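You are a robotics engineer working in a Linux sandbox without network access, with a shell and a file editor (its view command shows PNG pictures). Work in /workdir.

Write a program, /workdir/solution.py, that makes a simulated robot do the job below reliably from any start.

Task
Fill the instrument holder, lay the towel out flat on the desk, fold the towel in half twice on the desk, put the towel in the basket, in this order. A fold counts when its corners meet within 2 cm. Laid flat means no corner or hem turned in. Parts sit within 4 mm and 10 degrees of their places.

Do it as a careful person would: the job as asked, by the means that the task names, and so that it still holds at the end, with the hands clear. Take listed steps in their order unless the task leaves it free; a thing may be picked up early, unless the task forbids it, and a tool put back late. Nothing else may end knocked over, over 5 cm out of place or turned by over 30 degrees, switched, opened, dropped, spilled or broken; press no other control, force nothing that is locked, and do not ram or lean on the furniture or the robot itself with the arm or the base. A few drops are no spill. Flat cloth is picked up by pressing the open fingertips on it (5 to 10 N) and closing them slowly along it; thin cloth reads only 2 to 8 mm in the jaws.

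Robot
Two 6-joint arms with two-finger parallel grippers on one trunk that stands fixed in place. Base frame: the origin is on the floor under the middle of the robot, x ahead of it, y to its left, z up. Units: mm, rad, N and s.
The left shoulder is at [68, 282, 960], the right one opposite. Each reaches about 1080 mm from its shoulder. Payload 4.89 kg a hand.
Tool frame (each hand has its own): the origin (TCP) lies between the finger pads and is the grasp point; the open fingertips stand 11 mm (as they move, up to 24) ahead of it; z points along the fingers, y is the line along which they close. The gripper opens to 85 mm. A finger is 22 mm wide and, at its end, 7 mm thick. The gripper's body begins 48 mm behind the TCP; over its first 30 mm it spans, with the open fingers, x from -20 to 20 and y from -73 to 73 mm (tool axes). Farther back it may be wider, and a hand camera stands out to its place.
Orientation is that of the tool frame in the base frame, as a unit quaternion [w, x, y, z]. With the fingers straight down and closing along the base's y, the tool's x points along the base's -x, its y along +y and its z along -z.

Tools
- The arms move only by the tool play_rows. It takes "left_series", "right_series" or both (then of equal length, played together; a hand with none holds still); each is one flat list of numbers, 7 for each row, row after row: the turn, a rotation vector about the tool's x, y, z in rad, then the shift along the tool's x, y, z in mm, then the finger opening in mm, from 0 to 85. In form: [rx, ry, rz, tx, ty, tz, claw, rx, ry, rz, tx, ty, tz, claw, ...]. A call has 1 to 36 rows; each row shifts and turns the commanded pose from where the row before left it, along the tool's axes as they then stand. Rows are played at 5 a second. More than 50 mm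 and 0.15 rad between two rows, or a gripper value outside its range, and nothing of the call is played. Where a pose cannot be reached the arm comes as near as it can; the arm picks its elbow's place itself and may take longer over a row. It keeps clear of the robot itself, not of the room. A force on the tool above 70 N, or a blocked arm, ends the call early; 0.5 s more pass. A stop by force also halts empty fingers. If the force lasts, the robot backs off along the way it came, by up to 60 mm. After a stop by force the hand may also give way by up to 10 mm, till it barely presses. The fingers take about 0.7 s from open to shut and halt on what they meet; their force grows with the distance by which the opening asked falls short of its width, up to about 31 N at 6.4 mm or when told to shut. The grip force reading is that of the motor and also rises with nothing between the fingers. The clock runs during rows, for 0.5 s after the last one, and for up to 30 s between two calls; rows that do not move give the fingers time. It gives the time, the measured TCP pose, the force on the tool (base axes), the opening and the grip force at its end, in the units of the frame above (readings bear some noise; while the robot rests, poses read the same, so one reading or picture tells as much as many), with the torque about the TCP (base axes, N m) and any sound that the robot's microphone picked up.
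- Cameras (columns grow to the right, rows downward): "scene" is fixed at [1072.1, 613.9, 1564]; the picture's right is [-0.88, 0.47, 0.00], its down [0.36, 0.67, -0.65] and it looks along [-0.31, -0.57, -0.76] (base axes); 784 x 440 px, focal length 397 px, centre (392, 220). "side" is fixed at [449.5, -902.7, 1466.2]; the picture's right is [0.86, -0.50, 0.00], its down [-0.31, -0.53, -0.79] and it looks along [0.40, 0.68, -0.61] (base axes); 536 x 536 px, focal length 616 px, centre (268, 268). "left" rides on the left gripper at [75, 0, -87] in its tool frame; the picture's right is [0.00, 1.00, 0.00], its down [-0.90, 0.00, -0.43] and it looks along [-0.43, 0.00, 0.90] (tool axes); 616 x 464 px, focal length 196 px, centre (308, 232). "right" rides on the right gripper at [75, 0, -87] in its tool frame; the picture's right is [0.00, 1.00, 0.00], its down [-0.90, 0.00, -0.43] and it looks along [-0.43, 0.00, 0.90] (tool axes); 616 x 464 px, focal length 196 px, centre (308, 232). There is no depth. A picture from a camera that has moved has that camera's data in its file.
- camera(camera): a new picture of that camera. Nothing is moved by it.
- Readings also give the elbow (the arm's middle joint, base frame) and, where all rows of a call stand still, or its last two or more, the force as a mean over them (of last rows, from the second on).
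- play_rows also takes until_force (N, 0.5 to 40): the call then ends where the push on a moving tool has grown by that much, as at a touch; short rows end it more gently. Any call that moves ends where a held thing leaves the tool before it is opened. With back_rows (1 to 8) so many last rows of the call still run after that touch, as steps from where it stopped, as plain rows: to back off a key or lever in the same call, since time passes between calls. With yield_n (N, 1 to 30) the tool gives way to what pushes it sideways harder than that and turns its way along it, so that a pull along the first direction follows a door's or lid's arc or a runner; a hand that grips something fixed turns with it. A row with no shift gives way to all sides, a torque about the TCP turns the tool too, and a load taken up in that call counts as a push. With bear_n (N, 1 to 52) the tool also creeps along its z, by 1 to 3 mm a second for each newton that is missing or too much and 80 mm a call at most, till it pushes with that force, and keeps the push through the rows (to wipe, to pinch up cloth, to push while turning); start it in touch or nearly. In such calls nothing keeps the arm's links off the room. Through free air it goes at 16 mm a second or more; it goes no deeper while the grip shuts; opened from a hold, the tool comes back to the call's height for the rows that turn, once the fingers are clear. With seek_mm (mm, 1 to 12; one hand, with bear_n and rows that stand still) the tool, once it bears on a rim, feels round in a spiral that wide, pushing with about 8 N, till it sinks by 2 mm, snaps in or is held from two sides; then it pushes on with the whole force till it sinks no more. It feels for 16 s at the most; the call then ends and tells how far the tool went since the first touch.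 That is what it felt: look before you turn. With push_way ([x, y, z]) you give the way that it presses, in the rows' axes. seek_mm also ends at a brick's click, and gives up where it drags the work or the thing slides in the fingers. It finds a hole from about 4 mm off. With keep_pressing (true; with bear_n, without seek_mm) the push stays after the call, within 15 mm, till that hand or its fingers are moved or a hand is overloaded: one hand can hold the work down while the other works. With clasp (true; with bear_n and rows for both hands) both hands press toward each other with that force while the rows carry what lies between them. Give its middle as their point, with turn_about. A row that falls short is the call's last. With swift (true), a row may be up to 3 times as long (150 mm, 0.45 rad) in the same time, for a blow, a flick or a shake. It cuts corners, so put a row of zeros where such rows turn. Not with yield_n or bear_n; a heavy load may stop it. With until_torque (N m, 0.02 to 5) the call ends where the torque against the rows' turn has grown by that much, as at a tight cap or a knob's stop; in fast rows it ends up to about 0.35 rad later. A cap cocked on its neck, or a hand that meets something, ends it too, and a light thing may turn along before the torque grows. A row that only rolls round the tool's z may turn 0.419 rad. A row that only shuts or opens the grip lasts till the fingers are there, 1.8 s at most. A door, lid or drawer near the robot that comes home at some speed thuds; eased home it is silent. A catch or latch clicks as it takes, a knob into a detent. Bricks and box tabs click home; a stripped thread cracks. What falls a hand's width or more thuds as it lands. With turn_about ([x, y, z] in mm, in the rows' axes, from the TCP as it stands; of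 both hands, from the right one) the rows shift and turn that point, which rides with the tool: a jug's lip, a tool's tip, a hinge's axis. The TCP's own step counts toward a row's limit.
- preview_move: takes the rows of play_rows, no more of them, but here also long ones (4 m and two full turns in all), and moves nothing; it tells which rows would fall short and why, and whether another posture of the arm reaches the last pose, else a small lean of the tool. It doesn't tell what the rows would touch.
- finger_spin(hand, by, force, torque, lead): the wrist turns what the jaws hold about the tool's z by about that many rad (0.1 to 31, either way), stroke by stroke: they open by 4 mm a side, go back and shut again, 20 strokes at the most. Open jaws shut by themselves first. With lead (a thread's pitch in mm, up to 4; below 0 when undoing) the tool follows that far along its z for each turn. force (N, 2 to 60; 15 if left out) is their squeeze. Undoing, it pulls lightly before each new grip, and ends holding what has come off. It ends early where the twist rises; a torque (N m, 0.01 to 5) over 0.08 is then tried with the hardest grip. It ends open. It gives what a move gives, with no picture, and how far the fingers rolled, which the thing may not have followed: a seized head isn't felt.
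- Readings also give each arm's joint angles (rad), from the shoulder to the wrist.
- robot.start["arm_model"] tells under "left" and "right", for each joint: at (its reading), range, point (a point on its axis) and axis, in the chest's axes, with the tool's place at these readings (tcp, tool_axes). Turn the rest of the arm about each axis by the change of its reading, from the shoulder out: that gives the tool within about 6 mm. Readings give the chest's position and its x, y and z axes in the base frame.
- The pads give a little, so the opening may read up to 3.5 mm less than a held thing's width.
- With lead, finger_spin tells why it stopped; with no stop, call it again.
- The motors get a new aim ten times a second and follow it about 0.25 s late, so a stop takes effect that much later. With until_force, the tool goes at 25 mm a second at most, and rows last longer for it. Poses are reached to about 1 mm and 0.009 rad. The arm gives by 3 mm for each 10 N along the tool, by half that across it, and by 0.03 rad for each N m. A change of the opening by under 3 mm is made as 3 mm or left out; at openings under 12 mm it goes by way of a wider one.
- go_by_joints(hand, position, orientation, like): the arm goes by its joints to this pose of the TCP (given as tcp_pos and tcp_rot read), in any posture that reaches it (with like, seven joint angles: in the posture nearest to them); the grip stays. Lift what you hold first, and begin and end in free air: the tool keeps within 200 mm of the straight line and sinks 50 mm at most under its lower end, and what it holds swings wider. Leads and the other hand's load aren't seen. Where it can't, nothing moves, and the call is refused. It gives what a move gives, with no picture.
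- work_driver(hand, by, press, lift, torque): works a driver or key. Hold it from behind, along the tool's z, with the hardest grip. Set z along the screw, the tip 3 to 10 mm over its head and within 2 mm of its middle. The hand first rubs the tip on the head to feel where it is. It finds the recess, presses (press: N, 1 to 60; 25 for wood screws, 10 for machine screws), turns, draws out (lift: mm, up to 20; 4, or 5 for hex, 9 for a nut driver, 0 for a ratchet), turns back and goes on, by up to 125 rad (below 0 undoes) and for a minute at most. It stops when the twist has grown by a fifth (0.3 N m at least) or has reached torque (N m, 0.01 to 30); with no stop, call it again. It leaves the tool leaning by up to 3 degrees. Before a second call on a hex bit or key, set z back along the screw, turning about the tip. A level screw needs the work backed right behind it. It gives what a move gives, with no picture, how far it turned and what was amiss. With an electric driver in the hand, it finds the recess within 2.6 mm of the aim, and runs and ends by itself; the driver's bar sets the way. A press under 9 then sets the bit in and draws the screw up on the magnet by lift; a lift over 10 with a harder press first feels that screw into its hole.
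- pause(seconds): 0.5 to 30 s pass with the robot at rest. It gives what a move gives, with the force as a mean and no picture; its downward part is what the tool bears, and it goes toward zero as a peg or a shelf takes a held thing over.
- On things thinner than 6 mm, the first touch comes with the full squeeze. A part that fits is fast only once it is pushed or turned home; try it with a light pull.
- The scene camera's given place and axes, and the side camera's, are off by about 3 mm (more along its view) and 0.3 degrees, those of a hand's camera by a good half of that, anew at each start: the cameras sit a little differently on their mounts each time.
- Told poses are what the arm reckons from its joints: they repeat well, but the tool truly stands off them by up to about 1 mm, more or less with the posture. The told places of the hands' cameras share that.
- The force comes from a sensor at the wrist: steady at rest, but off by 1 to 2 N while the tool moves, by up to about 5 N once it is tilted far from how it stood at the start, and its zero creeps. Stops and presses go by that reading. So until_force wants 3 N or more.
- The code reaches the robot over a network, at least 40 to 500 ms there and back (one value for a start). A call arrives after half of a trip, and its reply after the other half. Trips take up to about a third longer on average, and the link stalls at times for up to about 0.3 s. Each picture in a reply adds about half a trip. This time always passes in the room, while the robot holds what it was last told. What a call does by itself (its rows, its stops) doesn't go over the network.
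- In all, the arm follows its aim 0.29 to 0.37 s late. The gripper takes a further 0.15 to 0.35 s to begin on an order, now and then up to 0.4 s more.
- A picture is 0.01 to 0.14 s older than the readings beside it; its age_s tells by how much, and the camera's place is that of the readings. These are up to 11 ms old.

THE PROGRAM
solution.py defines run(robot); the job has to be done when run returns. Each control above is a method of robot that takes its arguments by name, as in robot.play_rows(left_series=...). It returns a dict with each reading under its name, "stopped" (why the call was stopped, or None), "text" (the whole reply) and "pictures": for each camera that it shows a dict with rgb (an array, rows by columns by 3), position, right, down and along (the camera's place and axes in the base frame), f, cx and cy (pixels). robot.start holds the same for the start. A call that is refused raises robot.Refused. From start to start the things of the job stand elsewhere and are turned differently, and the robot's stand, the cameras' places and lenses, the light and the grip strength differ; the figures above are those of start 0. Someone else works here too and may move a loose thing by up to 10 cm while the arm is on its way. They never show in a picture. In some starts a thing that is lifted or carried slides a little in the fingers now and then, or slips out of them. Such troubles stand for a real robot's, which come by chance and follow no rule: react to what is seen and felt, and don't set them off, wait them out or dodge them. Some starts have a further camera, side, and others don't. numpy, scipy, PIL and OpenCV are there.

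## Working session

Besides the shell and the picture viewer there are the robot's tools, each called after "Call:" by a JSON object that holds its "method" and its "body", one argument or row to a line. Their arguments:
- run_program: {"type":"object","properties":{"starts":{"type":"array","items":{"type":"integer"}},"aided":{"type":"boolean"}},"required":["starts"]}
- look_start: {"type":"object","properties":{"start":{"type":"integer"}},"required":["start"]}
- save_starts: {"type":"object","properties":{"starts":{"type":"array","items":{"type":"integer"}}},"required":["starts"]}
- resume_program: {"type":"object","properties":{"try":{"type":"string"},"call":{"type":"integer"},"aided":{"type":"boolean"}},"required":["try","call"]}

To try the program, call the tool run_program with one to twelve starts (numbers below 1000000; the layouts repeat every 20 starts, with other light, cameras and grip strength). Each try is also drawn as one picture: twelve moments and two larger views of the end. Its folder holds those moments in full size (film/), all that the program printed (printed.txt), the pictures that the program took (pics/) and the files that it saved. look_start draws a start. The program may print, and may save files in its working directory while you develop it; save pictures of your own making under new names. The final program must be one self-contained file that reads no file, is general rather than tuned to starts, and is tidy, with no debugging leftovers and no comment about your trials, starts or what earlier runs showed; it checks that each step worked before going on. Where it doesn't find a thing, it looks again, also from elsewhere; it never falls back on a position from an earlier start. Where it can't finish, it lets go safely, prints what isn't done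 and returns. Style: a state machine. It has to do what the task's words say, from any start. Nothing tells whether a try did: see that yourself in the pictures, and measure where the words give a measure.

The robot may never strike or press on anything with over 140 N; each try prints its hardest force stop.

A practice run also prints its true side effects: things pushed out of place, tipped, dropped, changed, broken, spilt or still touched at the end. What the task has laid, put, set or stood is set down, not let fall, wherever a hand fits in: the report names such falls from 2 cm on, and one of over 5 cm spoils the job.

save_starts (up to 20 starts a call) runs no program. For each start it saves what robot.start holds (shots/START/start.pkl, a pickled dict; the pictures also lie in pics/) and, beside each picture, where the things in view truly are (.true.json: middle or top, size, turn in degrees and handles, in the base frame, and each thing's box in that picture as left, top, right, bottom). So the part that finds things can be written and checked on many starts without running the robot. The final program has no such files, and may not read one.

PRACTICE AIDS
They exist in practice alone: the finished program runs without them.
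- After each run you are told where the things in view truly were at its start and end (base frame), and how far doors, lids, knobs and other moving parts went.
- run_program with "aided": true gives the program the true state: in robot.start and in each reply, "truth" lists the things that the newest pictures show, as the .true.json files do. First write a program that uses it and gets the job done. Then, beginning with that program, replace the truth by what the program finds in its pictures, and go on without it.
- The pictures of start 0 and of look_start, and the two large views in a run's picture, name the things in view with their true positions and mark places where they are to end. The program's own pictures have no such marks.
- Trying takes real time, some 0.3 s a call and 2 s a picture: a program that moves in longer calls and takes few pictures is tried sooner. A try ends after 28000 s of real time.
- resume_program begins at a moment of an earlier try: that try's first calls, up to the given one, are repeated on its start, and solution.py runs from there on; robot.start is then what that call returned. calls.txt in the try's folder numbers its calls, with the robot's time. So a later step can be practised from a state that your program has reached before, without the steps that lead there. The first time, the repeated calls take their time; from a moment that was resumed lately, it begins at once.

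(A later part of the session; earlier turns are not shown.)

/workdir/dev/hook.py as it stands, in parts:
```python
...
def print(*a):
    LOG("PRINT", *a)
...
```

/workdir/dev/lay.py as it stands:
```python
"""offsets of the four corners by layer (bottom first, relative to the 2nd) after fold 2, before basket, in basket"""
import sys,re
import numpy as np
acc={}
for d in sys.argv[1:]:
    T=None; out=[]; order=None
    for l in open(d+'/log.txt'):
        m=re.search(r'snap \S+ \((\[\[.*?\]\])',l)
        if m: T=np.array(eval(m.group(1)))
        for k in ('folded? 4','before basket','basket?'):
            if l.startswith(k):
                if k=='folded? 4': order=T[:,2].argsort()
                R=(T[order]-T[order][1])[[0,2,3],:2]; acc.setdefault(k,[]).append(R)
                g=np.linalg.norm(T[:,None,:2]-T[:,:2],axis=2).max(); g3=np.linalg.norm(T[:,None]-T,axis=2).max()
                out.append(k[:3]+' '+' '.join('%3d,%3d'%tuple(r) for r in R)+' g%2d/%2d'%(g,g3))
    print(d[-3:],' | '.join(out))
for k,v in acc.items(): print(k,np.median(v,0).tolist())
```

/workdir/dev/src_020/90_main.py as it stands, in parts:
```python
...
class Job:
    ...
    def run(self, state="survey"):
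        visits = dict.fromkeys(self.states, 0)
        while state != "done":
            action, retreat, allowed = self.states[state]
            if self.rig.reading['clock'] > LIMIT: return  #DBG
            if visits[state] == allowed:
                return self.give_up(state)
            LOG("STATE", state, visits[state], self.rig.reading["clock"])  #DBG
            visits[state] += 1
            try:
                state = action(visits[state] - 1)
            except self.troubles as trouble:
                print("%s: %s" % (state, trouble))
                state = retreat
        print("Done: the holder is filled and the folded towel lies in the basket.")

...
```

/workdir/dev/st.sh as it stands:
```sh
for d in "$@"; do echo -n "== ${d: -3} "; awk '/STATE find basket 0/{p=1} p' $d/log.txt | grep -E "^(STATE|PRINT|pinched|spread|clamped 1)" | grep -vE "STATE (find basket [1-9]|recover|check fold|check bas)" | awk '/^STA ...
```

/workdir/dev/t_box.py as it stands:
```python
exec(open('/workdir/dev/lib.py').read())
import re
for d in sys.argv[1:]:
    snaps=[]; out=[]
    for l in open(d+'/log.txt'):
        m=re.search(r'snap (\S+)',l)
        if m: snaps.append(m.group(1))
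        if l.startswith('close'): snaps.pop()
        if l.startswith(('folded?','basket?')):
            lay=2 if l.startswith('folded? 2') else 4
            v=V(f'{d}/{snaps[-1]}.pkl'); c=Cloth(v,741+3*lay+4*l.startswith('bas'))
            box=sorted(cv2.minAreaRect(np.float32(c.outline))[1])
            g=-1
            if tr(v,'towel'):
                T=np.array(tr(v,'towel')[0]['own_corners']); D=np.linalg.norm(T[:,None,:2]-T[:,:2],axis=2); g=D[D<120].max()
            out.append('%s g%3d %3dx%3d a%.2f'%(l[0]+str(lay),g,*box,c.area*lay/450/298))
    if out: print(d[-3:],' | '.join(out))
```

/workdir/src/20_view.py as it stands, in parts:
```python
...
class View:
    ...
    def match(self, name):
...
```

Call:
{"method": "run_program", "body": {
  "starts": [60,62,64,126,110,75,77,79,85,87,71,76],
  "aided": true
}}

```text
start 60: the program ran to its end; ended at 749 s after 341 calls; force stops 0; side effects: trap towel is still touched; picture: runs/022_start60/film.png
truly, at the start (base frame, mm): instrument holder middle [930.0, 225.0, 751.0], turned 172.0 degrees; tone block middle [628.0, 214.0, 758.0], turned -99.0 degrees; cowbell middle [707.0, 308.0, 755.0], turned -95.0 degrees; pitch pipe middle [725.0, 195.0, 752.0], turned 58.0 degrees; hand bell middle [730.0, 91.0, 786.0], turned 91.0 degrees; tube shaker middle [863.0, 63.0, 775.0], turned 53.0 degrees; tube shaker middle [701.0, -33.0, 775.0], turned -143.0 degrees; towel middle [820.0, -117.0, 762.0], its own corners [[878.0, -129.0, 743.0], [927.0, -27.0, 747.0], [822.0, -31.0, 746.0], [679.0, -220.0, 743.0]], 23% lying open; desk top [940.0, -100.0, 740.0], turned -90.0 degrees; basket top [790.0, -470.0, 744.0], turned -90.0 degrees; basket middle [790.0, -470.0, 760.0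], turned -90.0 degrees
truly, at the end (base frame, mm): instrument holder middle [930.0, 225.0, 751.0], turned 172.0 degrees; tone block middle [961.0, 158.0, 764.0], turned 172.0 degrees; cowbell middle [991.0, 276.0, 761.0], turned 172.0 degrees; pitch pipe middle [881.0, 290.0, 758.0], turned 80.0 degrees; hand bell middle [953.0, 218.0, 792.0], turned -158.0 degrees; tube shaker middle [855.0, 168.0, 781.0], turned 60.0 degrees; tube shaker middle [865.0, 229.0, 781.0], turned -61.0 degrees; towel middle [705.0, -253.0, 853.0], its own corners [[711.0, -341.0, 816.0], [718.0, -340.0, 784.0], [751.0, -279.0, 743.0], [722.0, -335.0, 823.0]], 9% lying open; desk top [940.0, -100.0, 740.0], turned -90.0 degrees; basket top [790.0, -470.0, 744.0], turned -90.0 degrees; basket middle [790.0, -470.0, 760.0], turned -90.0 degrees

start 62: the program ran to its end; ended at 1164 s after 493 calls; force stops 0; side effects: trap towel is still touched; picture: runs/022_start62/film.png
truly, at the start (base frame, mm): instrument holder middle [890.0, 189.0, 751.0], turned -85.0 degrees; tone block middle [706.0, 405.0, 758.0], turned 106.0 degrees; cowbell middle [736.0, 293.0, 755.0], turned -86.0 degrees; pitch pipe middle [707.0, 209.0, 752.0], turned -89.0 degrees; hand bell middle [672.0, 117.0, 786.0], turned -66.0 degrees; tube shaker middle [643.0, -18.0, 775.0], turned 133.0 degrees; tube shaker middle [639.0, 188.0, 775.0], turned -72.0 degrees; towel middle [822.0, -140.0, 763.0], its own corners [[884.0, -140.0, 743.0], [906.0, -32.0, 747.0], [804.0, -53.0, 747.0], [694.0, -279.0, 747.0]], 24% lying open; desk top [940.0, -100.0, 740.0], turned -90.0 degrees; basket top [790.0, -470.0, 744.0], turned -90.0 degrees; basket middle [790.0, -470.0, 760.0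], turned -90.0 degrees
truly, at the end (base frame, mm): instrument holder middle [890.0, 189.0, 751.0], turned -85.0 degrees; tone block middle [948.0, 235.0, 764.0], turned 95.0 degrees; cowbell middle [826.0, 238.0, 761.0], turned -85.0 degrees; pitch pipe middle [836.0, 128.0, 758.0], turned -98.0 degrees; hand bell middle [890.0, 215.0, 792.0], turned -58.0 degrees; tube shaker middle [900.0, 124.0, 781.0], turned 153.0 degrees; tube shaker middle [961.0, 129.0, 781.0], turned -67.0 degrees; towel middle [794.0, -476.0, 758.0], its own corners [[712.0, -391.0, 759.0], [698.0, -394.0, 754.0], [690.0, -397.0, 748.0], [710.0, -394.0, 765.0]], 23% lying open; desk top [940.0, -100.0, 740.0], turned -90.0 degrees; basket top [790.0, -470.0, 744.0], turned -90.0 degrees; basket middle [790.0, -470.0, 760.0], turned -90.0 degrees

start 64: the program ran to its end; ended at 889 s after 371 calls; force stops 0; side effects: trap towel is still touched; picture: runs/022_start64/film.png
truly, at the start (base frame, mm): instrument holder middle [907.0, 286.0, 751.0], turned -176.0 degrees; tone block middle [641.0, 316.0, 758.0], turned 58.0 degrees; cowbell middle [686.0, 427.0, 755.0], turned -21.0 degrees; pitch pipe middle [668.0, 10.0, 752.0], turned -129.0 degrees; hand bell middle [743.0, 310.0, 786.0], turned 60.0 degrees; tube shaker middle [665.0, 190.0, 775.0], turned -69.0 degrees; tube shaker middle [808.0, 81.0, 775.0], turned 58.0 degrees; towel middle [830.0, -46.0, 763.0], its own corners [[890.0, -51.0, 743.0], [927.0, 52.0, 748.0], [817.0, 44.0, 748.0], [684.0, -167.0, 747.0]], 23% lying open; desk top [940.0, -50.0, 740.0], turned -90.0 degrees; basket top [790.0, -420.0, 744.0], turned -90.0 degrees; basket middle [790.0, -420.0, 760.0], turned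 -90.0 degrees
truly, at the end (base frame, mm): instrument holder middle [907.0, 286.0, 751.0], turned -176.0 degrees; tone block middle [950.0, 227.0, 764.0], turned 4.0 degrees; cowbell middle [956.0, 349.0, 761.0], turned -176.0 degrees; pitch pipe middle [846.0, 340.0, 758.0], turned -95.0 degrees; hand bell middle [932.0, 285.0, 792.0], turned 64.0 degrees; tube shaker middle [841.0, 277.0, 781.0], turned -110.0 degrees; tube shaker middle [846.0, 216.0, 781.0], turned 62.0 degrees; towel middle [700.0, -276.0, 847.0], its own corners [[710.0, -182.0, 743.0], [709.0, -222.0, 861.0], [732.0, -227.0, 895.0], [696.0, -207.0, 743.0]], 13% lying open; desk top [940.0, -50.0, 740.0], turned -90.0 degrees; basket top [790.0, -420.0, 744.0], turned -90.0 degrees; basket middle [790.0, -420.0, 760.0], turned -90.0 degrees

start 126: the program ran to its end; ended at 576 s after 243 calls; force stops 0; side effects: none; picture: runs/022_start126/film.png
truly, at the start (base frame, mm): instrument holder middle [908.0, 352.0, 751.0], turned 17.0 degrees; tone block middle [703.0, 457.0, 758.0], turned -16.0 degrees; cowbell middle [732.0, 333.0, 755.0], turned -97.0 degrees; pitch pipe middle [852.0, 105.0, 752.0], turned 155.0 degrees; hand bell middle [734.0, 156.0, 786.0], turned 105.0 degrees; tube shaker middle [647.0, 198.0, 775.0], turned 69.0 degrees; tube shaker middle [664.0, 104.0, 775.0], turned 94.0 degrees; towel middle [769.0, -125.0, 764.0], its own corners [[826.0, -143.0, 743.0], [880.0, -45.0, 749.0], [773.0, -32.0, 746.0], [612.0, -228.0, 757.0]], 24% lying open; desk top [940.0, -50.0, 740.0], turned -90.0 degrees; basket top [790.0, -420.0, 744.0], turned -90.0 degrees
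truly, at the end (base frame, mm): instrument holder middle [908.0, 352.0, 751.0], turned 17.0 degrees; tone block middle [851.0, 401.0, 764.0], turned 17.0 degrees; cowbell middle [874.0, 279.0, 761.0], turned 17.0 degrees; pitch pipe middle [979.0, 313.0, 758.0], turned -82.0 degrees; hand bell middle [884.0, 348.0, 792.0], turned 122.0 degrees; tube shaker middle [951.0, 435.0, 781.0], turned 86.0 degrees; tube shaker middle [971.0, 376.0, 781.0], turned 66.0 degrees; towel middle [798.0, -428.0, 757.0], its own corners [[690.0, -355.0, 747.0], [706.0, -347.0, 770.0], [705.0, -347.0, 760.0], [693.0, -351.0, 753.0]], 26% lying open; desk top [940.0, -50.0, 740.0], turned -90.0 degrees; basket top [790.0, -420.0, 744.0], turned -90.0 degrees; basket middle [790.0, -420.0, 760.0], turned -90.0 degrees

start 110: the program ran to its end; ended at 526 s after 242 calls; force stops 0; side effects: none; picture: runs/022_start110/film.png
truly, at the start (base frame, mm): instrument holder middle [919.0, 296.0, 751.0], turned 0.0 degrees; tone block middle [654.0, 326.0, 758.0], turned -88.0 degrees; cowbell middle [746.0, 462.0, 755.0], turned -171.0 degrees; pitch pipe middle [747.0, 148.0, 752.0], turned -108.0 degrees; hand bell middle [874.0, 78.0, 786.0], turned 58.0 degrees; tube shaker middle [671.0, 184.0, 775.0], turned 18.0 degrees; tube shaker middle [644.0, 83.0, 775.0], turned -31.0 degrees; towel middle [855.0, -108.0, 764.0], its own corners [[917.0, -99.0, 743.0], [919.0, 10.0, 746.0], [822.0, -23.0, 745.0], [752.0, -265.0, 747.0]], 24% lying open; desk top [940.0, -50.0, 740.0], turned -90.0 degrees; basket top [790.0, -420.0, 744.0], turned -90.0 degrees; basket middle [790.0, -420.0, 760.0], turned -90.0 degrees
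truly, at the end (base frame, mm): instrument holder middle [919.0, 296.0, 751.0], turned -1.0 degrees; tone block middle [879.0, 359.0, 764.0], turned 179.0 degrees; cowbell middle [863.0, 239.0, 761.0], turned -1.0 degrees; pitch pipe middle [973.0, 238.0, 758.0], turned -94.0 degrees; hand bell middle [894.0, 299.0, 792.0], turned 73.0 degrees; tube shaker middle [985.0, 362.0, 781.0], turned 150.0 degrees; tube shaker middle [985.0, 300.0, 781.0], turned 29.0 degrees; towel middle [795.0, -428.0, 758.0], its own corners [[685.0, -361.0, 759.0], [699.0, -352.0, 775.0], [697.0, -348.0, 767.0], [689.0, -355.0, 764.0]], 26% lying open; desk top [940.0, -50.0, 740.0], turned -90.0 degrees; basket top [790.0, -420.0, 744.0], turned -90.0 degrees; basket middle [790.0, -420.0, 760.0], turned -90.0 degrees

start 75: the program ran to its end; ended at 627 s after 286 calls; force stops 0; side effects: none; picture: runs/022_start75/film.png
truly, at the start (base frame, mm): instrument holder middle [945.0, 222.0, 751.0], turned -88.0 degrees; tone block middle [733.0, 404.0, 758.0], turned 82.0 degrees; cowbell middle [773.0, 303.0, 755.0], turned -174.0 degrees; pitch pipe middle [782.0, 9.0, 752.0], turned 102.0 degrees; hand bell middle [742.0, 153.0, 786.0], turned -92.0 degrees; tube shaker middle [766.0, 83.0, 775.0], turned -121.0 degrees; tube shaker middle [653.0, 108.0, 775.0], turned 164.0 degrees; towel middle [777.0, -148.0, 764.0], its own corners [[834.0, -150.0, 743.0], [857.0, -42.0, 747.0], [759.0, -58.0, 747.0], [650.0, -288.0, 752.0]], 23% lying open; desk top [940.0, -100.0, 740.0], turned -90.0 degrees; basket top [790.0, -470.0, 744.0], turned -90.0 degrees; basket middle [790.0, -470.0, 760.0], turned -90.0 degrees
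truly, at the end (base frame, mm): instrument holder middle [945.0, 222.0, 751.0], turned -88.0 degrees; tone block middle [1004.0, 265.0, 764.0], turned 92.0 degrees; cowbell middle [883.0, 274.0, 761.0], turned -88.0 degrees; pitch pipe middle [888.0, 164.0, 758.0], turned 121.0 degrees; hand bell middle [947.0, 247.0, 792.0], turned -75.0 degrees; tube shaker middle [1013.0, 158.0, 781.0], turned -118.0 degrees; tube shaker middle [951.0, 156.0, 781.0], turned 167.0 degrees; towel middle [793.0, -476.0, 759.0], its own corners [[687.0, -405.0, 753.0], [691.0, -398.0, 759.0], [691.0, -407.0, 766.0], [685.0, -405.0, 747.0]], 25% lying open; desk top [940.0, -100.0, 740.0], turned -90.0 degrees; basket top [790.0, -470.0, 744.0], turned -90.0 degrees; basket middle [790.0, -470.0, 760.0], turned -90.0 degrees

start 77: the program ran to its end; ended at 1197 s after 474 calls; force stops 0; side effects: none; picture: runs/022_start77/film.png
truly, at the start (base frame, mm): instrument holder middle [934.0, 212.0, 751.0], turned -95.0 degrees; tone block middle [684.0, 358.0, 758.0], turned -89.0 degrees; cowbell middle [765.0, 310.0, 755.0], turned -82.0 degrees; pitch pipe middle [724.0, 196.0, 752.0], turned -172.0 degrees; hand bell middle [770.0, 104.0, 786.0], turned -29.0 degrees; tube shaker middle [666.0, -24.0, 775.0], turned -15.0 degrees; tube shaker middle [876.0, 468.0, 775.0], turned 59.0 degrees; towel middle [765.0, -145.0, 764.0], its own corners [[827.0, -146.0, 743.0], [850.0, -37.0, 749.0], [748.0, -56.0, 747.0], [629.0, -277.0, 746.0]], 24% lying open; desk top [940.0, -100.0, 740.0], turned -90.0 degrees; basket top [790.0, -470.0, 744.0], turned -90.0 degrees; basket middle [790.0, -470.0, 760.0], turned -90.0 degrees
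truly, at the end (base frame, mm): instrument holder middle [934.0, 212.0, 751.0], turned -95.0 degrees; tone block middle [998.0, 247.0, 764.0], turned -95.0 degrees; cowbell middle [879.0, 273.0, 761.0], turned -95.0 degrees; pitch pipe middle [870.0, 162.0, 758.0], turned -161.0 degrees; hand bell middle [938.0, 237.0, 792.0], turned -19.0 degrees; tube shaker middle [931.0, 146.0, 781.0], turned 10.0 degrees; tube shaker middle [993.0, 141.0, 781.0], turned 39.0 degrees; towel middle [796.0, -476.0, 758.0], its own corners [[693.0, -397.0, 747.0], [698.0, -403.0, 770.0], [698.0, -398.0, 762.0], [695.0, -391.0, 752.0]], 26% lying open; desk top [940.0, -100.0, 740.0], turned -90.0 degrees; basket top [790.0, -470.0, 744.0], turned -90.0 degrees; basket middle [790.0, -470.0, 760.0], turned -90.0 degrees

start 79: the program ran to its end; ended at 583 s after 272 calls; force stops 0; side effects: none; picture: runs/022_start79/film.png
truly, at the start (base frame, mm): instrument holder middle [876.0, 218.0, 751.0], turned 87.0 degrees; tone block middle [701.0, 352.0, 758.0], turned 69.0 degrees; cowbell middle [729.0, -17.0, 755.0], turned 8.0 degrees; pitch pipe middle [677.0, 213.0, 752.0], turned -144.0 degrees; hand bell middle [710.0, 64.0, 786.0], turned 49.0 degrees; tube shaker middle [886.0, 439.0, 775.0], turned 63.0 degrees; tube shaker middle [896.0, 14.0, 775.0], turned 68.0 degrees; towel middle [831.0, -137.0, 763.0], its own corners [[889.0, -140.0, 743.0], [921.0, -32.0, 755.0], [811.0, -44.0, 746.0], [702.0, -276.0, 751.0]], 24% lying open; desk top [940.0, -100.0, 740.0], turned -90.0 degrees; basket top [790.0, -470.0, 744.0], turned -90.0 degrees; basket middle [790.0, -470.0, 760.0], turned -90.0 degrees
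truly, at the end (base frame, mm): instrument holder middle [876.0, 218.0, 751.0], turned 87.0 degrees; tone block middle [811.0, 181.0, 764.0], turned -93.0 degrees; cowbell middle [932.0, 159.0, 761.0], turned 87.0 degrees; pitch pipe middle [937.0, 270.0, 758.0], turned -146.0 degrees; hand bell middle [871.0, 192.0, 792.0], turned 61.0 degrees; tube shaker middle [875.0, 283.0, 781.0], turned 45.0 degrees; tube shaker middle [813.0, 286.0, 781.0], turned 81.0 degrees; towel middle [793.0, -477.0, 758.0], its own corners [[692.0, -392.0, 752.0], [699.0, -394.0, 764.0], [700.0, -399.0, 768.0], [689.0, -396.0, 747.0]], 26% lying open; desk top [940.0, -100.0, 740.0], turned -90.0 degrees; basket top [790.0, -470.0, 744.0], turned -90.0 degrees; basket middle [790.0, -470.0, 760.0], turned -90.0 degrees

start 85: the program ran to its end; ended at 1154 s after 450 calls; force stops 0; side effects: trap towel is still touched; picture: runs/022_start85/film.png
truly, at the start (base frame, mm): instrument holder middle [911.0, 122.0, 751.0], turned -168.0 degrees; tone block middle [703.0, 413.0, 758.0], turned -99.0 degrees; cowbell middle [912.0, 375.0, 755.0], turned -4.0 degrees; pitch pipe middle [709.0, 20.0, 752.0], turned 80.0 degrees; hand bell middle [973.0, 298.0, 786.0], turned 164.0 degrees; tube shaker middle [662.0, 182.0, 775.0], turned 10.0 degrees; tube shaker middle [728.0, 156.0, 775.0], turned 31.0 degrees; towel middle [796.0, -204.0, 763.0], its own corners [[859.0, -195.0, 743.0], [865.0, -86.0, 748.0], [770.0, -117.0, 748.0], [682.0, -358.0, 748.0]], 24% lying open; desk top [940.0, -100.0, 740.0], turned -90.0 degrees; basket top [790.0, -470.0, 744.0], turned -90.0 degrees; basket middle [790.0, -470.0, 760.0], turned -90.0 degrees
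truly, at the end (base frame, mm): instrument holder middle [911.0, 122.0, 751.0], turned -168.0 degrees; tone block middle [963.0, 69.0, 764.0], turned -168.0 degrees; cowbell middle [951.0, 190.0, 761.0], turned -168.0 degrees; pitch pipe middle [843.0, 167.0, 758.0], turned 93.0 degrees; hand bell middle [936.0, 124.0, 792.0], turned 161.0 degrees; tube shaker middle [846.0, 103.0, 781.0], turned -46.0 degrees; tube shaker middle [859.0, 42.0, 781.0], turned 28.0 degrees; towel middle [840.0, -56.0, 786.0], its own corners [[763.0, -214.0, 743.0], [940.0, -291.0, 743.0], [708.0, 40.0, 743.0], [780.0, 113.0, 883.0]], 36% lying open; desk top [940.0, -100.0, 740.0], turned -90.0 degrees; basket top [790.0, -470.0, 744.0], turned -90.0 degrees; basket middle [790.0, -470.0, 760.0], turned -90.0 degrees; leaflet middle [1158.0, 197.0, 873.0], turned -89.0 degrees

start 87: the program ran to its end; ended at 1169 s after 425 calls; force stops 0; side effects: trap towel is still touched; picture: runs/022_start87/film.png
truly, at the start (base frame, mm): instrument holder middle [917.0, 154.0, 751.0], turned 101.0 degrees; tone block middle [822.0, 385.0, 758.0], turned -103.0 degrees; cowbell middle [723.0, 271.0, 755.0], turned -91.0 degrees; pitch pipe middle [732.0, 470.0, 752.0], turned 60.0 degrees; hand bell middle [647.0, 171.0, 786.0], turned 178.0 degrees; tube shaker middle [683.0, -22.0, 775.0], turned -113.0 degrees; tube shaker middle [782.0, -11.0, 775.0], turned -102.0 degrees; towel middle [818.0, -188.0, 763.0], its own corners [[870.0, -219.0, 743.0], [944.0, -136.0, 746.0], [847.0, -103.0, 746.0], [655.0, -239.0, 782.0]], 23% lying open; desk top [940.0, -100.0, 740.0], turned -90.0 degrees; basket top [790.0, -470.0, 744.0], turned -90.0 degrees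; basket middle [790.0, -470.0, 760.0], turned -90.0 degrees
truly, at the end (base frame, mm): instrument holder middle [917.0, 154.0, 751.0], turned 101.0 degrees; tone block middle [862.0, 104.0, 764.0], turned 100.0 degrees; cowbell middle [985.0, 111.0, 761.0], turned 101.0 degrees; pitch pipe middle [963.0, 219.0, 758.0], turned 146.0 degrees; hand bell middle [918.0, 129.0, 792.0], turned -172.0 degrees; tube shaker middle [900.0, 218.0, 781.0], turned -87.0 degrees; tube shaker middle [840.0, 207.0, 781.0], turned -92.0 degrees; towel middle [706.0, 139.0, 809.0], its own corners [[680.0, 275.0, 800.0], [704.0, 269.0, 912.0], [650.0, -22.0, 744.0], [712.0, -71.0, 746.0]], 29% lying open; desk top [940.0, -100.0, 740.0], turned -90.0 degrees; basket top [790.0, -470.0, 744.0], turned -90.0 degrees; basket middle [790.0, -470.0, 760.0], turned -90.0 degrees

start 71: the program ran to its end; ended at 692 s after 298 calls; force stops 0; side effects: none; picture: runs/022_start71/film.png
truly, at the start (base frame, mm): instrument holder middle [940.0, 231.0, 751.0], turned 2.0 degrees; tone block middle [644.0, 315.0, 758.0], turned -86.0 degrees; cowbell middle [713.0, 53.0, 755.0], turned 87.0 degrees; pitch pipe middle [700.0, 161.0, 752.0], turned 95.0 degrees; hand bell middle [906.0, 38.0, 786.0], turned -89.0 degrees; tube shaker middle [716.0, -40.0, 775.0], turned 178.0 degrees; tube shaker middle [717.0, 289.0, 775.0], turned -73.0 degrees; towel middle [789.0, -197.0, 764.0], its own corners [[845.0, -211.0, 743.0], [902.0, -115.0, 754.0], [779.0, -109.0, 753.0], [634.0, -289.0, 744.0]], 22% lying open; desk top [940.0, -100.0, 740.0], turned -90.0 degrees; basket top [790.0, -470.0, 744.0], turned -90.0 degrees; basket middle [790.0, -470.0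, 760.0], turned -90.0 degrees
truly, at the end (base frame, mm): instrument holder middle [940.0, 231.0, 751.0], turned 2.0 degrees; tone block middle [897.0, 293.0, 764.0], turned 2.0 degrees; cowbell middle [888.0, 171.0, 761.0], turned 2.0 degrees; pitch pipe middle [997.0, 176.0, 758.0], turned 97.0 degrees; hand bell middle [914.0, 234.0, 792.0], turned -71.0 degrees; tube shaker middle [1006.0, 238.0, 781.0], turned 150.0 degrees; tube shaker middle [1004.0, 300.0, 781.0], turned -71.0 degrees; towel middle [797.0, -478.0, 758.0], its own corners [[696.0, -407.0, 766.0], [687.0, -404.0, 747.0], [688.0, -402.0, 752.0], [697.0, -398.0, 761.0]], 25% lying open; desk top [940.0, -100.0, 740.0], turned -90.0 degrees; basket top [790.0, -470.0, 744.0], turned -90.0 degrees; basket middle [790.0, -470.0, 760.0], turned -90.0 degrees

start 76: the program ran to its end; ended at 1001 s after 396 calls; force stops 0; side effects: none; picture: runs/022_start76/film.png
truly, at the start (base frame, mm): instrument holder middle [915.0, 157.0, 751.0], turned -71.0 degrees; tone block middle [702.0, 301.0, 758.0], turned 101.0 degrees; cowbell middle [646.0, 163.0, 755.0], turned 109.0 degrees; pitch pipe middle [693.0, -8.0, 752.0], turned -96.0 degrees; hand bell middle [740.0, 113.0, 786.0], turned -73.0 degrees; tube shaker middle [721.0, 188.0, 775.0], turned 117.0 degrees; tube shaker middle [641.0, 69.0, 775.0], turned -55.0 degrees; towel middle [822.0, -154.0, 763.0], its own corners [[882.0, -155.0, 743.0], [904.0, -48.0, 747.0], [806.0, -62.0, 747.0], [685.0, -286.0, 772.0]], 24% lying open; desk top [940.0, -100.0, 740.0], turned -90.0 degrees; basket top [790.0, -470.0, 744.0], turned -90.0 degrees; basket middle [790.0, -470.0, 760.0], turned -90.0 degrees
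truly, at the end (base frame, mm): instrument holder middle [915.0, 157.0, 751.0], turned -71.0 degrees; tone block middle [961.0, 215.0, 764.0], turned 108.0 degrees; cowbell middle [842.0, 191.0, 761.0], turned -72.0 degrees; pitch pipe middle [877.0, 86.0, 758.0], turned -76.0 degrees; hand bell middle [909.0, 182.0, 792.0], turned -70.0 degrees; tube shaker middle [998.0, 116.0, 781.0], turned 122.0 degrees; tube shaker middle [940.0, 96.0, 781.0], turned -52.0 degrees; towel middle [797.0, -472.0, 757.0], its own corners [[689.0, -395.0, 747.0], [697.0, -400.0, 771.0], [699.0, -392.0, 761.0], [694.0, -391.0, 753.0]], 26% lying open; desk top [940.0, -100.0, 740.0], turned -90.0 degrees; basket top [790.0, -470.0, 744.0], turned -90.0 degrees; basket middle [790.0, -470.0, 760.0], turned -90.0 degrees
```

```bash
cd /workdir; bash dev/st.sh runs/022_* | sed 's/; basket@[0-9]*//; s/the holder is filled and the/DONE/'; python3 dev/lay.py runs/022_*; python3 dev/t_box.py runs/022_*
```

```text
== 110 ; corner@236 r4.4; tail@250 l4.4; diagonal@281 g538; neighbour@305 r4.8; flat@320 g252; ck@343; fold@346 [2.8,2.8]; fold@401; put@460 !DONE
== 126 ; corner@257 r3.7; tail@274 l4.1; diagonal@307 g536; neighbour@334 r4.4; flat@349 g252; ck@372; fold@376 [2.7,2.7]; fold@436; put@501 !DONE
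== t60 ; corner@224 r7.1; tail@245 l10.8; diagonal@275 g428; tail@286 l3.9; diagonal@323 g533; neighbour@349 r3.7; tail@375 !a move ended early: stopped ; tail@381 r4.4; diagonal@410 g536; neighbour@433 r4.4; flat@447 g254; ck@470; fold@473 [2.8,2.8]; fold@525; put@594 !forced; corner@670 r13.1; tail@687 l0.0 !the left hand pinched no clo; tail@721 l0.0 !the left hand pinched no clo
== t62 ; corner@269 r4.7; tail@284 l10.9; diagonal@315 g424; tail@325 l8.8; diagonal@362 g430; tail@372 l7.3; diagonal@410 g431; tail@420 r8.8; diagonal@456 g454; tail@466 r4.7; diagonal@502 g540; neighbour@528 r4.7; flat@541 g244; ck@563 !the towel does not lie flat; corner@579 r1.3 !the right hand pinched no cl; corner@612 r8.1; tail@629 l4.7; diagonal@662 g439; tail@671 r8.1; diagonal@713 g483; tail@725 r4.4; diagonal@762 g495; tail@774 l4.7; diagonal@811 g538; neighbour@835 r4.4; flat@850 g253; ck@872; over@889 [2.9,2.9] g257; ck@946; fold@964 [2.9,2.9]; fold@1016; put@1072 !forced; corner@1148 r12.0
== t64 ; corner@239 r3.8; tail@259 l7.0; diagonal@289 g512; neighbour@316 r4.5; flat@330 g296; ck@354 !the towel does not lie flat; corner@370 r0.0 !the right hand pinched no cl; corner@408 r3.5; tail@424 l3.8; diagonal@455 g539; neighbour@480 r3.8; flat@495 g252; ck@519; over@523 [2.9,2.6] g260; ck@583; fold@616 [2.6,2.9]; fold@659; put@721 !forced; corner@806 r8.0; tail@824 l0.0 !the left hand pinched no clo; tail@858 l0.0 !the left hand pinched no clo
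== t71 ; corner@275 r8.4; tail@300 l4.7; diagonal@339 g535; neighbour@365 r4.0; flat@383 g250; ck@407; over@411 [2.5,2.5] g263; ck@471; fold@504 [2.5,2.5]; fold@559; put@620 !DONE
== t75 ; corner@235 r4.3; tail@256 l4.0; diagonal@288 g537; neighbour@313 r4.3; flat@328 g259; ck@351; over@354 [2.9,2.3] g261; ck@413; fold@431 [2.3,2.3]; fold@473; put@546 !DONE
== t76 ; corner@297 r8.8; tail@318 l8.0; diagonal@350 g480; tail@360 l4.0; diagonal@401 g539; neighbour@427 r0.4 !the right hand pinched no cl; tail@456 r3.2; diagonal@488 g537; neighbour@513 r4.8; flat@529 g249; ck@553 !the towel does not lie flat; corner@570 r4.0; tail@586 l4.4; diagonal@619 g537; neighbour@644 r4.0; flat@660 g252; ck@683; over@704 [2.8,2.8] g265; ck@768; fold@804 [2.8,2.8]; fold@862; put@930 !DONE
== t77 ; corner@266 r7.1; tail@286 l7.6; diagonal@318 g434; tail@329 r4.4; diagonal@375 g464; tail@386 l9.2; diagonal@424 g481; tail@434 r7.6; diagonal@476 g461; tail@487 l11.5; diagonal@527 g536; tail@539 l4.4; diagonal@580 g539; neighbour@606 r4.4; flat@620 g247; ck@643 !the towel does not lie flat; corner@658 r3.6; tail@678 l4.0; diagonal@709 g538; neighbour@732 r4.4; flat@747 g252; ck@770 !the towel does not lie flat; corner@787 r4.0; tail@809 l4.4; diagonal@843 g536; neighbour@869 r4.8; flat@888 g262; ck@912; over@916 [2.7,2.7] g262; ck@976; fold@1008 [2.7,2.7]; fold@1062; put@1121
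== t79 ; corner@216 r4.8; tail@231 l3.9; diagonal@262 g539; neighbour@287 r5.9; flat@301 g250; ck@324; over@343 [2.8,2.8] g261; ck@401; fold@420 [2.8,2.8]; fold@460; put@518 !DONE
== t85 ; corner@283 r9.6; tail@297 l7.2; diagonal@332 g490; tail@344 r3.9; diagonal@386 g536; neighbour@412 r0.0 !the right hand pinched no cl; tail@436 r3.9; diagonal@466 g538; neighbour@492 r0.0 !the right hand pinched no cl; tail@515 r4.8; diagonal@547 g538; neighbour@572 r0.0 !the right hand pinched no cl; tail@595 r8.4; diagonal@631 g537; neighbour@656 r0.0 !the right hand pinched no cl; tail@679 r5.1; diagonal@710 g536; neighbour@735 r0.0 !the right hand pinched no cl; tail@758 r5.1; diagonal@788 g538; neighbour@813 r0.0 !the right hand pinched no cl; tail@836 r4.8; diagonal@867 g538; neighbour@891 r0.0 !the right hand pinched no cl; tail@915 r4.5; diagonal@946 g538; neighbour@971 r0.0 !the right hand pinched no cl; tail@995 r4.8; diagonal@1026 g538; neighbour@1052 r0.0 !the right hand pinched no cl; tail@1075 r4.5; diagonal@1106 g538; neighbour@1131 r0.0 !the right hand pinched no cl
== t87 ; corner@342 r3.7; tail@362 l9.9; diagonal@396 g501; tail@407 l6.9; diagonal@446 g534; neighbour@472 r0.0 !the right hand pinched no cl; tail@497 r4.4; diagonal@533 g536; neighbour@560 r0.0 !the right hand pinched no cl; tail@584 r3.2; diagonal@621 g538; neighbour@647 r0.0 !the right hand pinched no cl; tail@671 r3.9; diagonal@716 g536; neighbour@743 r0.0 !the right hand pinched no cl; tail@767 r3.9; diagonal@812 g538; neighbour@838 r0.0 !the right hand pinched no cl; tail@863 r3.7; diagonal@904 g538; neighbour@931 r0.0 !the right hand pinched no cl; tail@955 r4.4; diagonal@1000 g537; neighbour@1027 r0.0 !the right hand pinched no cl; tail@1051 r2.8; diagonal@1087 g535; neighbour@1114 r0.0 !the right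 hand pinched no cl; tail@1137 r3.9
110 fol  -4,  1   7, -4   5, -4 g12/20 | bef  -1, -5   5,  5   3,  2 g11/24 | bas  -4, -6   8,  7  10,  3 g17/23
126 fol  -5,  2   2, -5   3, -5 g10/25 | bef  -2, -5   5,  3   3,  1 g10/28 | bas  -3, -4  12,  4  13,  4 g17/29
t60 fol  -5,  3   7, -3   1, -4 g13/21 | bef  -2, -5   3,  6   3, -2 g12/26 | bas  -4, -3  11,  6  11,  0 g17/24
t62 fol  -5,  4   4, -5   2, -5 g12/23 | bef  -4, -4   7,  4   5,  0 g13/23 | bas  -7, -3  12,  3  11, -1 g19/25
t64 fol  -2,  2   0, -1  -4, -1 g 4/22 | bef  -2, -1   2,  0   0, -9 g 9/21 | bas  -3, -3   7,  0   9, -7 g12/23
t71 fol  -5,  1   3, -5  -1, -3 g10/19 | bef  -1, -4   5,  3   1, -5 g 9/18 | bas  -1, -2   9,  4   8, -5 g11/21
t75 fol  -4,  2   6, -5   1, -2 g12/18 | bef  -2, -3   5,  6   2, -2 g11/18 | bas  -2,  0   4,  7   4, -2 g 9/20
t76 fol  -4,  2  -1, -3  -6, -3 g 6/24 | bef  -2, -3   2, -2   0, -8 g 8/24 | bas  -5, -4   5, -1   3, -9 g10/25
t77 fol  -2,  3  -5, -2  -7, -2 g 7/24 | bef  -2, -2   2, -5   0,-10 g10/25
t79 fol  -5,  2  -1, -4  -4, -3 g 7/21 | bef  -3, -4   3, -2   1, -7 g 7/21 | bas  -3, -4   7, -2   8, -7 g11/23
t85 
t87 
folded? 4 [[-4.5, 2.0], [2.5, -4.0], [0.0, -3.0]]
before basket [[-2.0, -4.0], [4.0, 3.0], [1.5, -3.5]]
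basket? [[-3.0, -3.0], [8.0, 4.0], [9.0, -2.0]]
110 f2 g  8 231x303 a1.01 | f4 g 12 152x236 a1.03 | b4 g 17 157x238 a1.01
126 f2 g 11 229x301 a1.00 | f4 g 10 150x236 a1.00 | b4 g 17 153x236 a0.99
t60 f2 g  6 230x302 a1.01 | f4 g 13 153x234 a1.04 | b4 g 17 156x232 a0.98
t62 f2 g  8 226x300 a0.99 | f4 g 12 149x237 a1.00 | b4 g 19 149x231 a0.93
t64 f2 g  5 231x305 a1.03 | f4 g  4 152x235 a1.03 | b4 g 12 154x232 a0.99
t71 f2 g  6 232x308 a1.03 | f4 g 10 156x238 a1.05 | b4 g 11 154x237 a1.01
t75 f2 g  8 229x301 a1.00 | f4 g 12 152x234 a1.02 | b4 g  9 151x225 a0.96
t76 f2 g  9 231x305 a1.03 | f4 g  6 152x238 a1.03 | b4 g 10 156x236 a1.01
t77 f2 g  9 230x305 a1.03 | f4 g  7 147x239 a1.01
t79 f2 g  9 229x304 a1.02 | f4 g  7 153x235 a1.02 | b4 g 11 150x229 a0.98
```

```bash
cd /workdir; cat > dev/pin.py <<'E'
import sys,re,collections
import numpy as np
R=collections.defaultdict(list)
for d in sys.argv[1:]:
    T=None
    for l in open(d+'/log.txt'):
        if l.startswith('STATE'): st=l.split()[2]
        m=re.search(r'snap \S+ \((\[\[.*?\]\])',l)
        if m: T=np.array(eval(m.group(1)))
        m=re.match(r'corner (\w+) \[(.*?)\] (\S+) (\S+) (\S+)',l)
        if m: c=np.array(m.group(2).split(),float); merit=float(m.group(3)); head=float(m.group(4))
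        m=re.match(r'pinched (\w+) (\S+) \[(.*?)\]',l)
        if m:
            p=np.array(m.group(3).split(),float); D=np.linalg.norm(T[:,:2]-c,axis=1); i=D.argmin()
            if D[i]<8 and merit>0.6: R[st,int(i)].append('%s%s'%(m.group(2),'' if T[i,2]<745 else '^'))
for k in sorted(R): print(k,' '.join(R[k]))
E
python3 dev/pin.py runs/02[012]_*; python3 dev/pics.py '^(neighbour)' 8 2.6 540,-400,1120,200 runs/022_start8[57]; grep -E "^neighbour" runs/022_start8[57]/log.txt | cut -c26-170 | sed -n '1,4p;21,24p'
```

```text
('corner', 0) 4.0
('corner', 1) 3.7 3.9 1.3^ 3.6
('corner', 2) 4.0
('corner', 3) 4.3 4.7 3.5 3.5 3.9 3.5 3.5
('neighbour', 0) 7.3^ 4.3^ 3.9^ 6.6^ 4.3^ 4.3^ 3.6^ 4.3^ 5.3^ 3.9 3.9^ 3.9^ 3.9^ 3.9^ 3.9^ 0.0 3.6 1.5 1.3 4.8^ 4.4^ 3.7 3.8^ 4.3^ 4.8^ 5.9^ 0.0 0.0 0.0 0.0 0.0 0.0 0.0 0.0 0.0 0.0
('neighbour', 1) 4.5 4.1 4.0 4.7 4.4
('neighbour', 2) 4.3 6.9^ 4.4 4.5 4.5 4.4 4.0 4.0 4.4^ 4.0^ 4.0^ 4.4 4.5 4.0^ 0.4 4.4 4.4^ 0.0 0.0 0.0 0.0 0.0 0.0 0.0 0.0
('neighbour', 3) 4.1 4.3 4.0 4.0^ 4.8
('tail', 0) 3.8 5.2^ 4.1 4.0 10.9^ 4.7 0.0 0.0
('tail', 1) 4.5^ 4.1^ 4.3 7.6^ 4.0^ 4.8 4.3^ 4.0 3.9 3.5 4.0^ 3.6^ 4.0^ 4.4^ 3.5 4.4^ 4.1^ 4.4^ 3.8^ 4.0^ 4.0 7.6 3.9^ 3.9^ 3.9 4.8^ 8.4^ 5.1^ 5.1^ 4.8^ 4.5^ 4.8^ 4.5^
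('tail', 2) 4.8^ 4.3 4.3 4.7 8.1 4.4^ 4.4 4.4
('tail', 3) 4.5 3.9 3.9 3.9 3.6 3.7^ 4.0 3.9^ 4.5^ 4.8 4.4 4.5^ 4.0 3.9 4.7 3.2^ 4.4^ 4.4 3.2 3.9 3.9 3.7 4.4 2.8 3.9
neighbour [([707.0, -35.0], 1.0, 160), ([772.0, -257.0], 1.0, 373), ([961.0, -325.0], 0.81, 487), ([1009.0, -287.0], 0.81, 476)]
neighbour [([768.0, -247.0], 1.0, 364), ([701.0, -13.0], 0.95, 142), ([964.0, -312.0], 0.85, 476), ([1010.0, -274.0], 0.85, 465)]
neighbour [([789.0, -260.0], 1.0, 378), ([705.0, -35.0], 0.98, 161), ([962.0, -328.0], 0.65, 489), ([1017.0, -282.0], 0.56, 475)]
neighbour [([781.0, -247.0], 1.0, 365), ([701.0, -12.0], 0.89, 141), ([960.0, -316.0], 0.67, 478), ([1014.0, -271.0], 0.55, 464)]
neighbour [([766.0, -280.0], 1.0, 394), ([685.0, -19.0], 0.8, 152), ([1026.0, -249.0], 0.73, 452), ([991.0, -280.0], 0.41, 458)]
neighbour [([760.0, -266.0], 1.0, 380), ([1021.0, -249.0], 0.82, 448), ([696.0, 22.0], 0.4, 110), ([983.0, -278.0], 0.4, 452)]
neighbour [([701.0, -21.0], 1.0, 146), ([786.0, -275.0], 1.0, 390), ([966.0, -303.0], 0.76, 467), ([1016.0, -254.0], 0.53, 450)]
neighbour [([781.0, -264.0], 1.0, 379), ([701.0, 17.0], 0.88, 113), ([961.0, -294.0], 0.83, 457), ([1011.0, -247.0], 0.52, 442)]
```

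View /workdir/v/a.png

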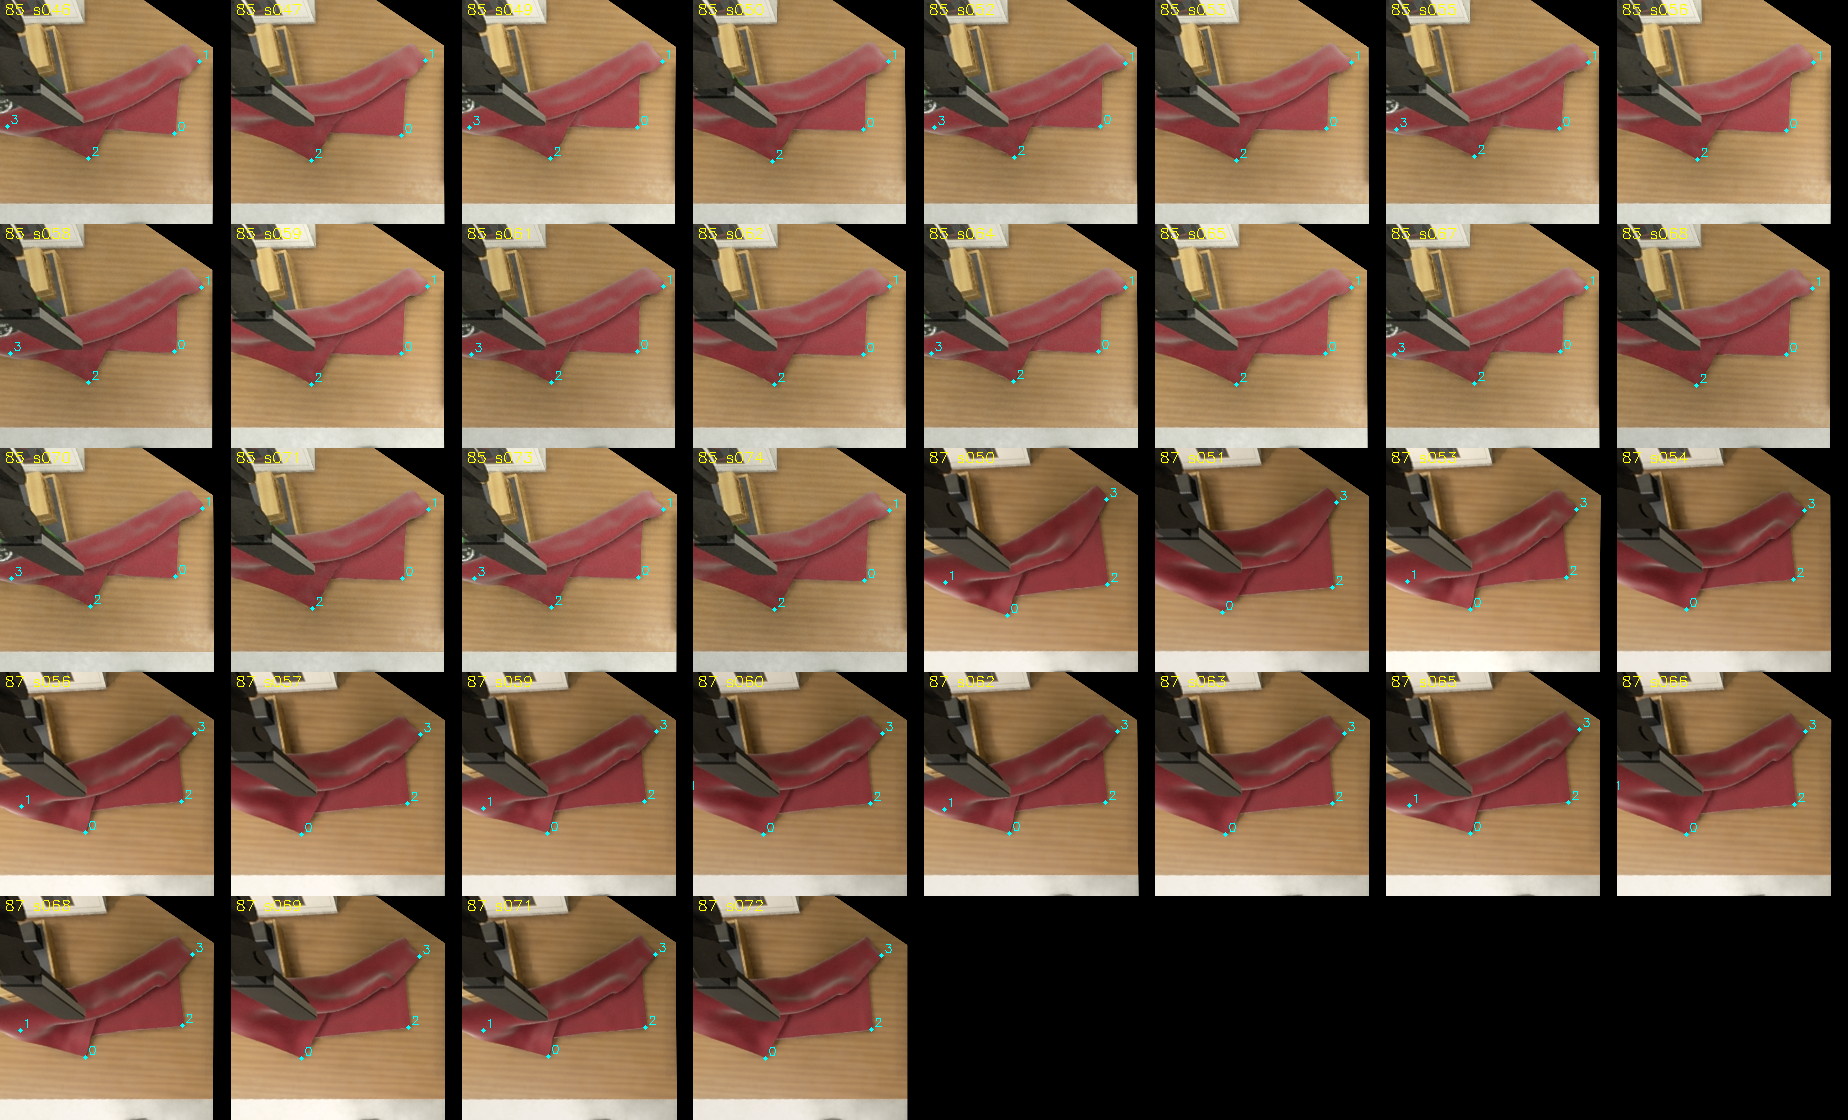

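```bash
cd /workdir; python3 dev/pics.py '^(basket\?)' 5 1.1 620,-610,960,-300 runs/022_*; grep -h "held GAP" runs/022_*/log.txt | sed 's/.*\], \[\[/[[/' | cut -c1-100
```

```text
[[704, -360, 774], [709, -355, 781], [709, -351, 776], [705, -356, 778]])
[[706, -353, 774], [713, -350, 778], [713, -347, 772], [709, -349, 774]])
[[710, -397, 772], [706, -404, 776], [705, -408, 773], [710, -406, 779]])
[[711, -394, 768], [707, -398, 771], [703, -402, 774], [709, -399, 776]])
[[706, -350, 770], [709, -349, 773], [709, -358, 778], [703, -353, 768]])
[[716, -411, 785], [696, -410, 769], [699, -405, 773], [710, -400, 775]])
[[698, -406, 773], [707, -398, 775], [713, -407, 784], [694, -411, 769]])
[[700, -398, 771], [708, -402, 781], [708, -395, 774], [703, -393, 771]])
[[699, -400, 769], [715, -407, 784], [714, -402, 778], [704, -395, 771]])
[[701, -394, 773], [713, -395, 776], [717, -404, 783], [696, -400, 768]])
```

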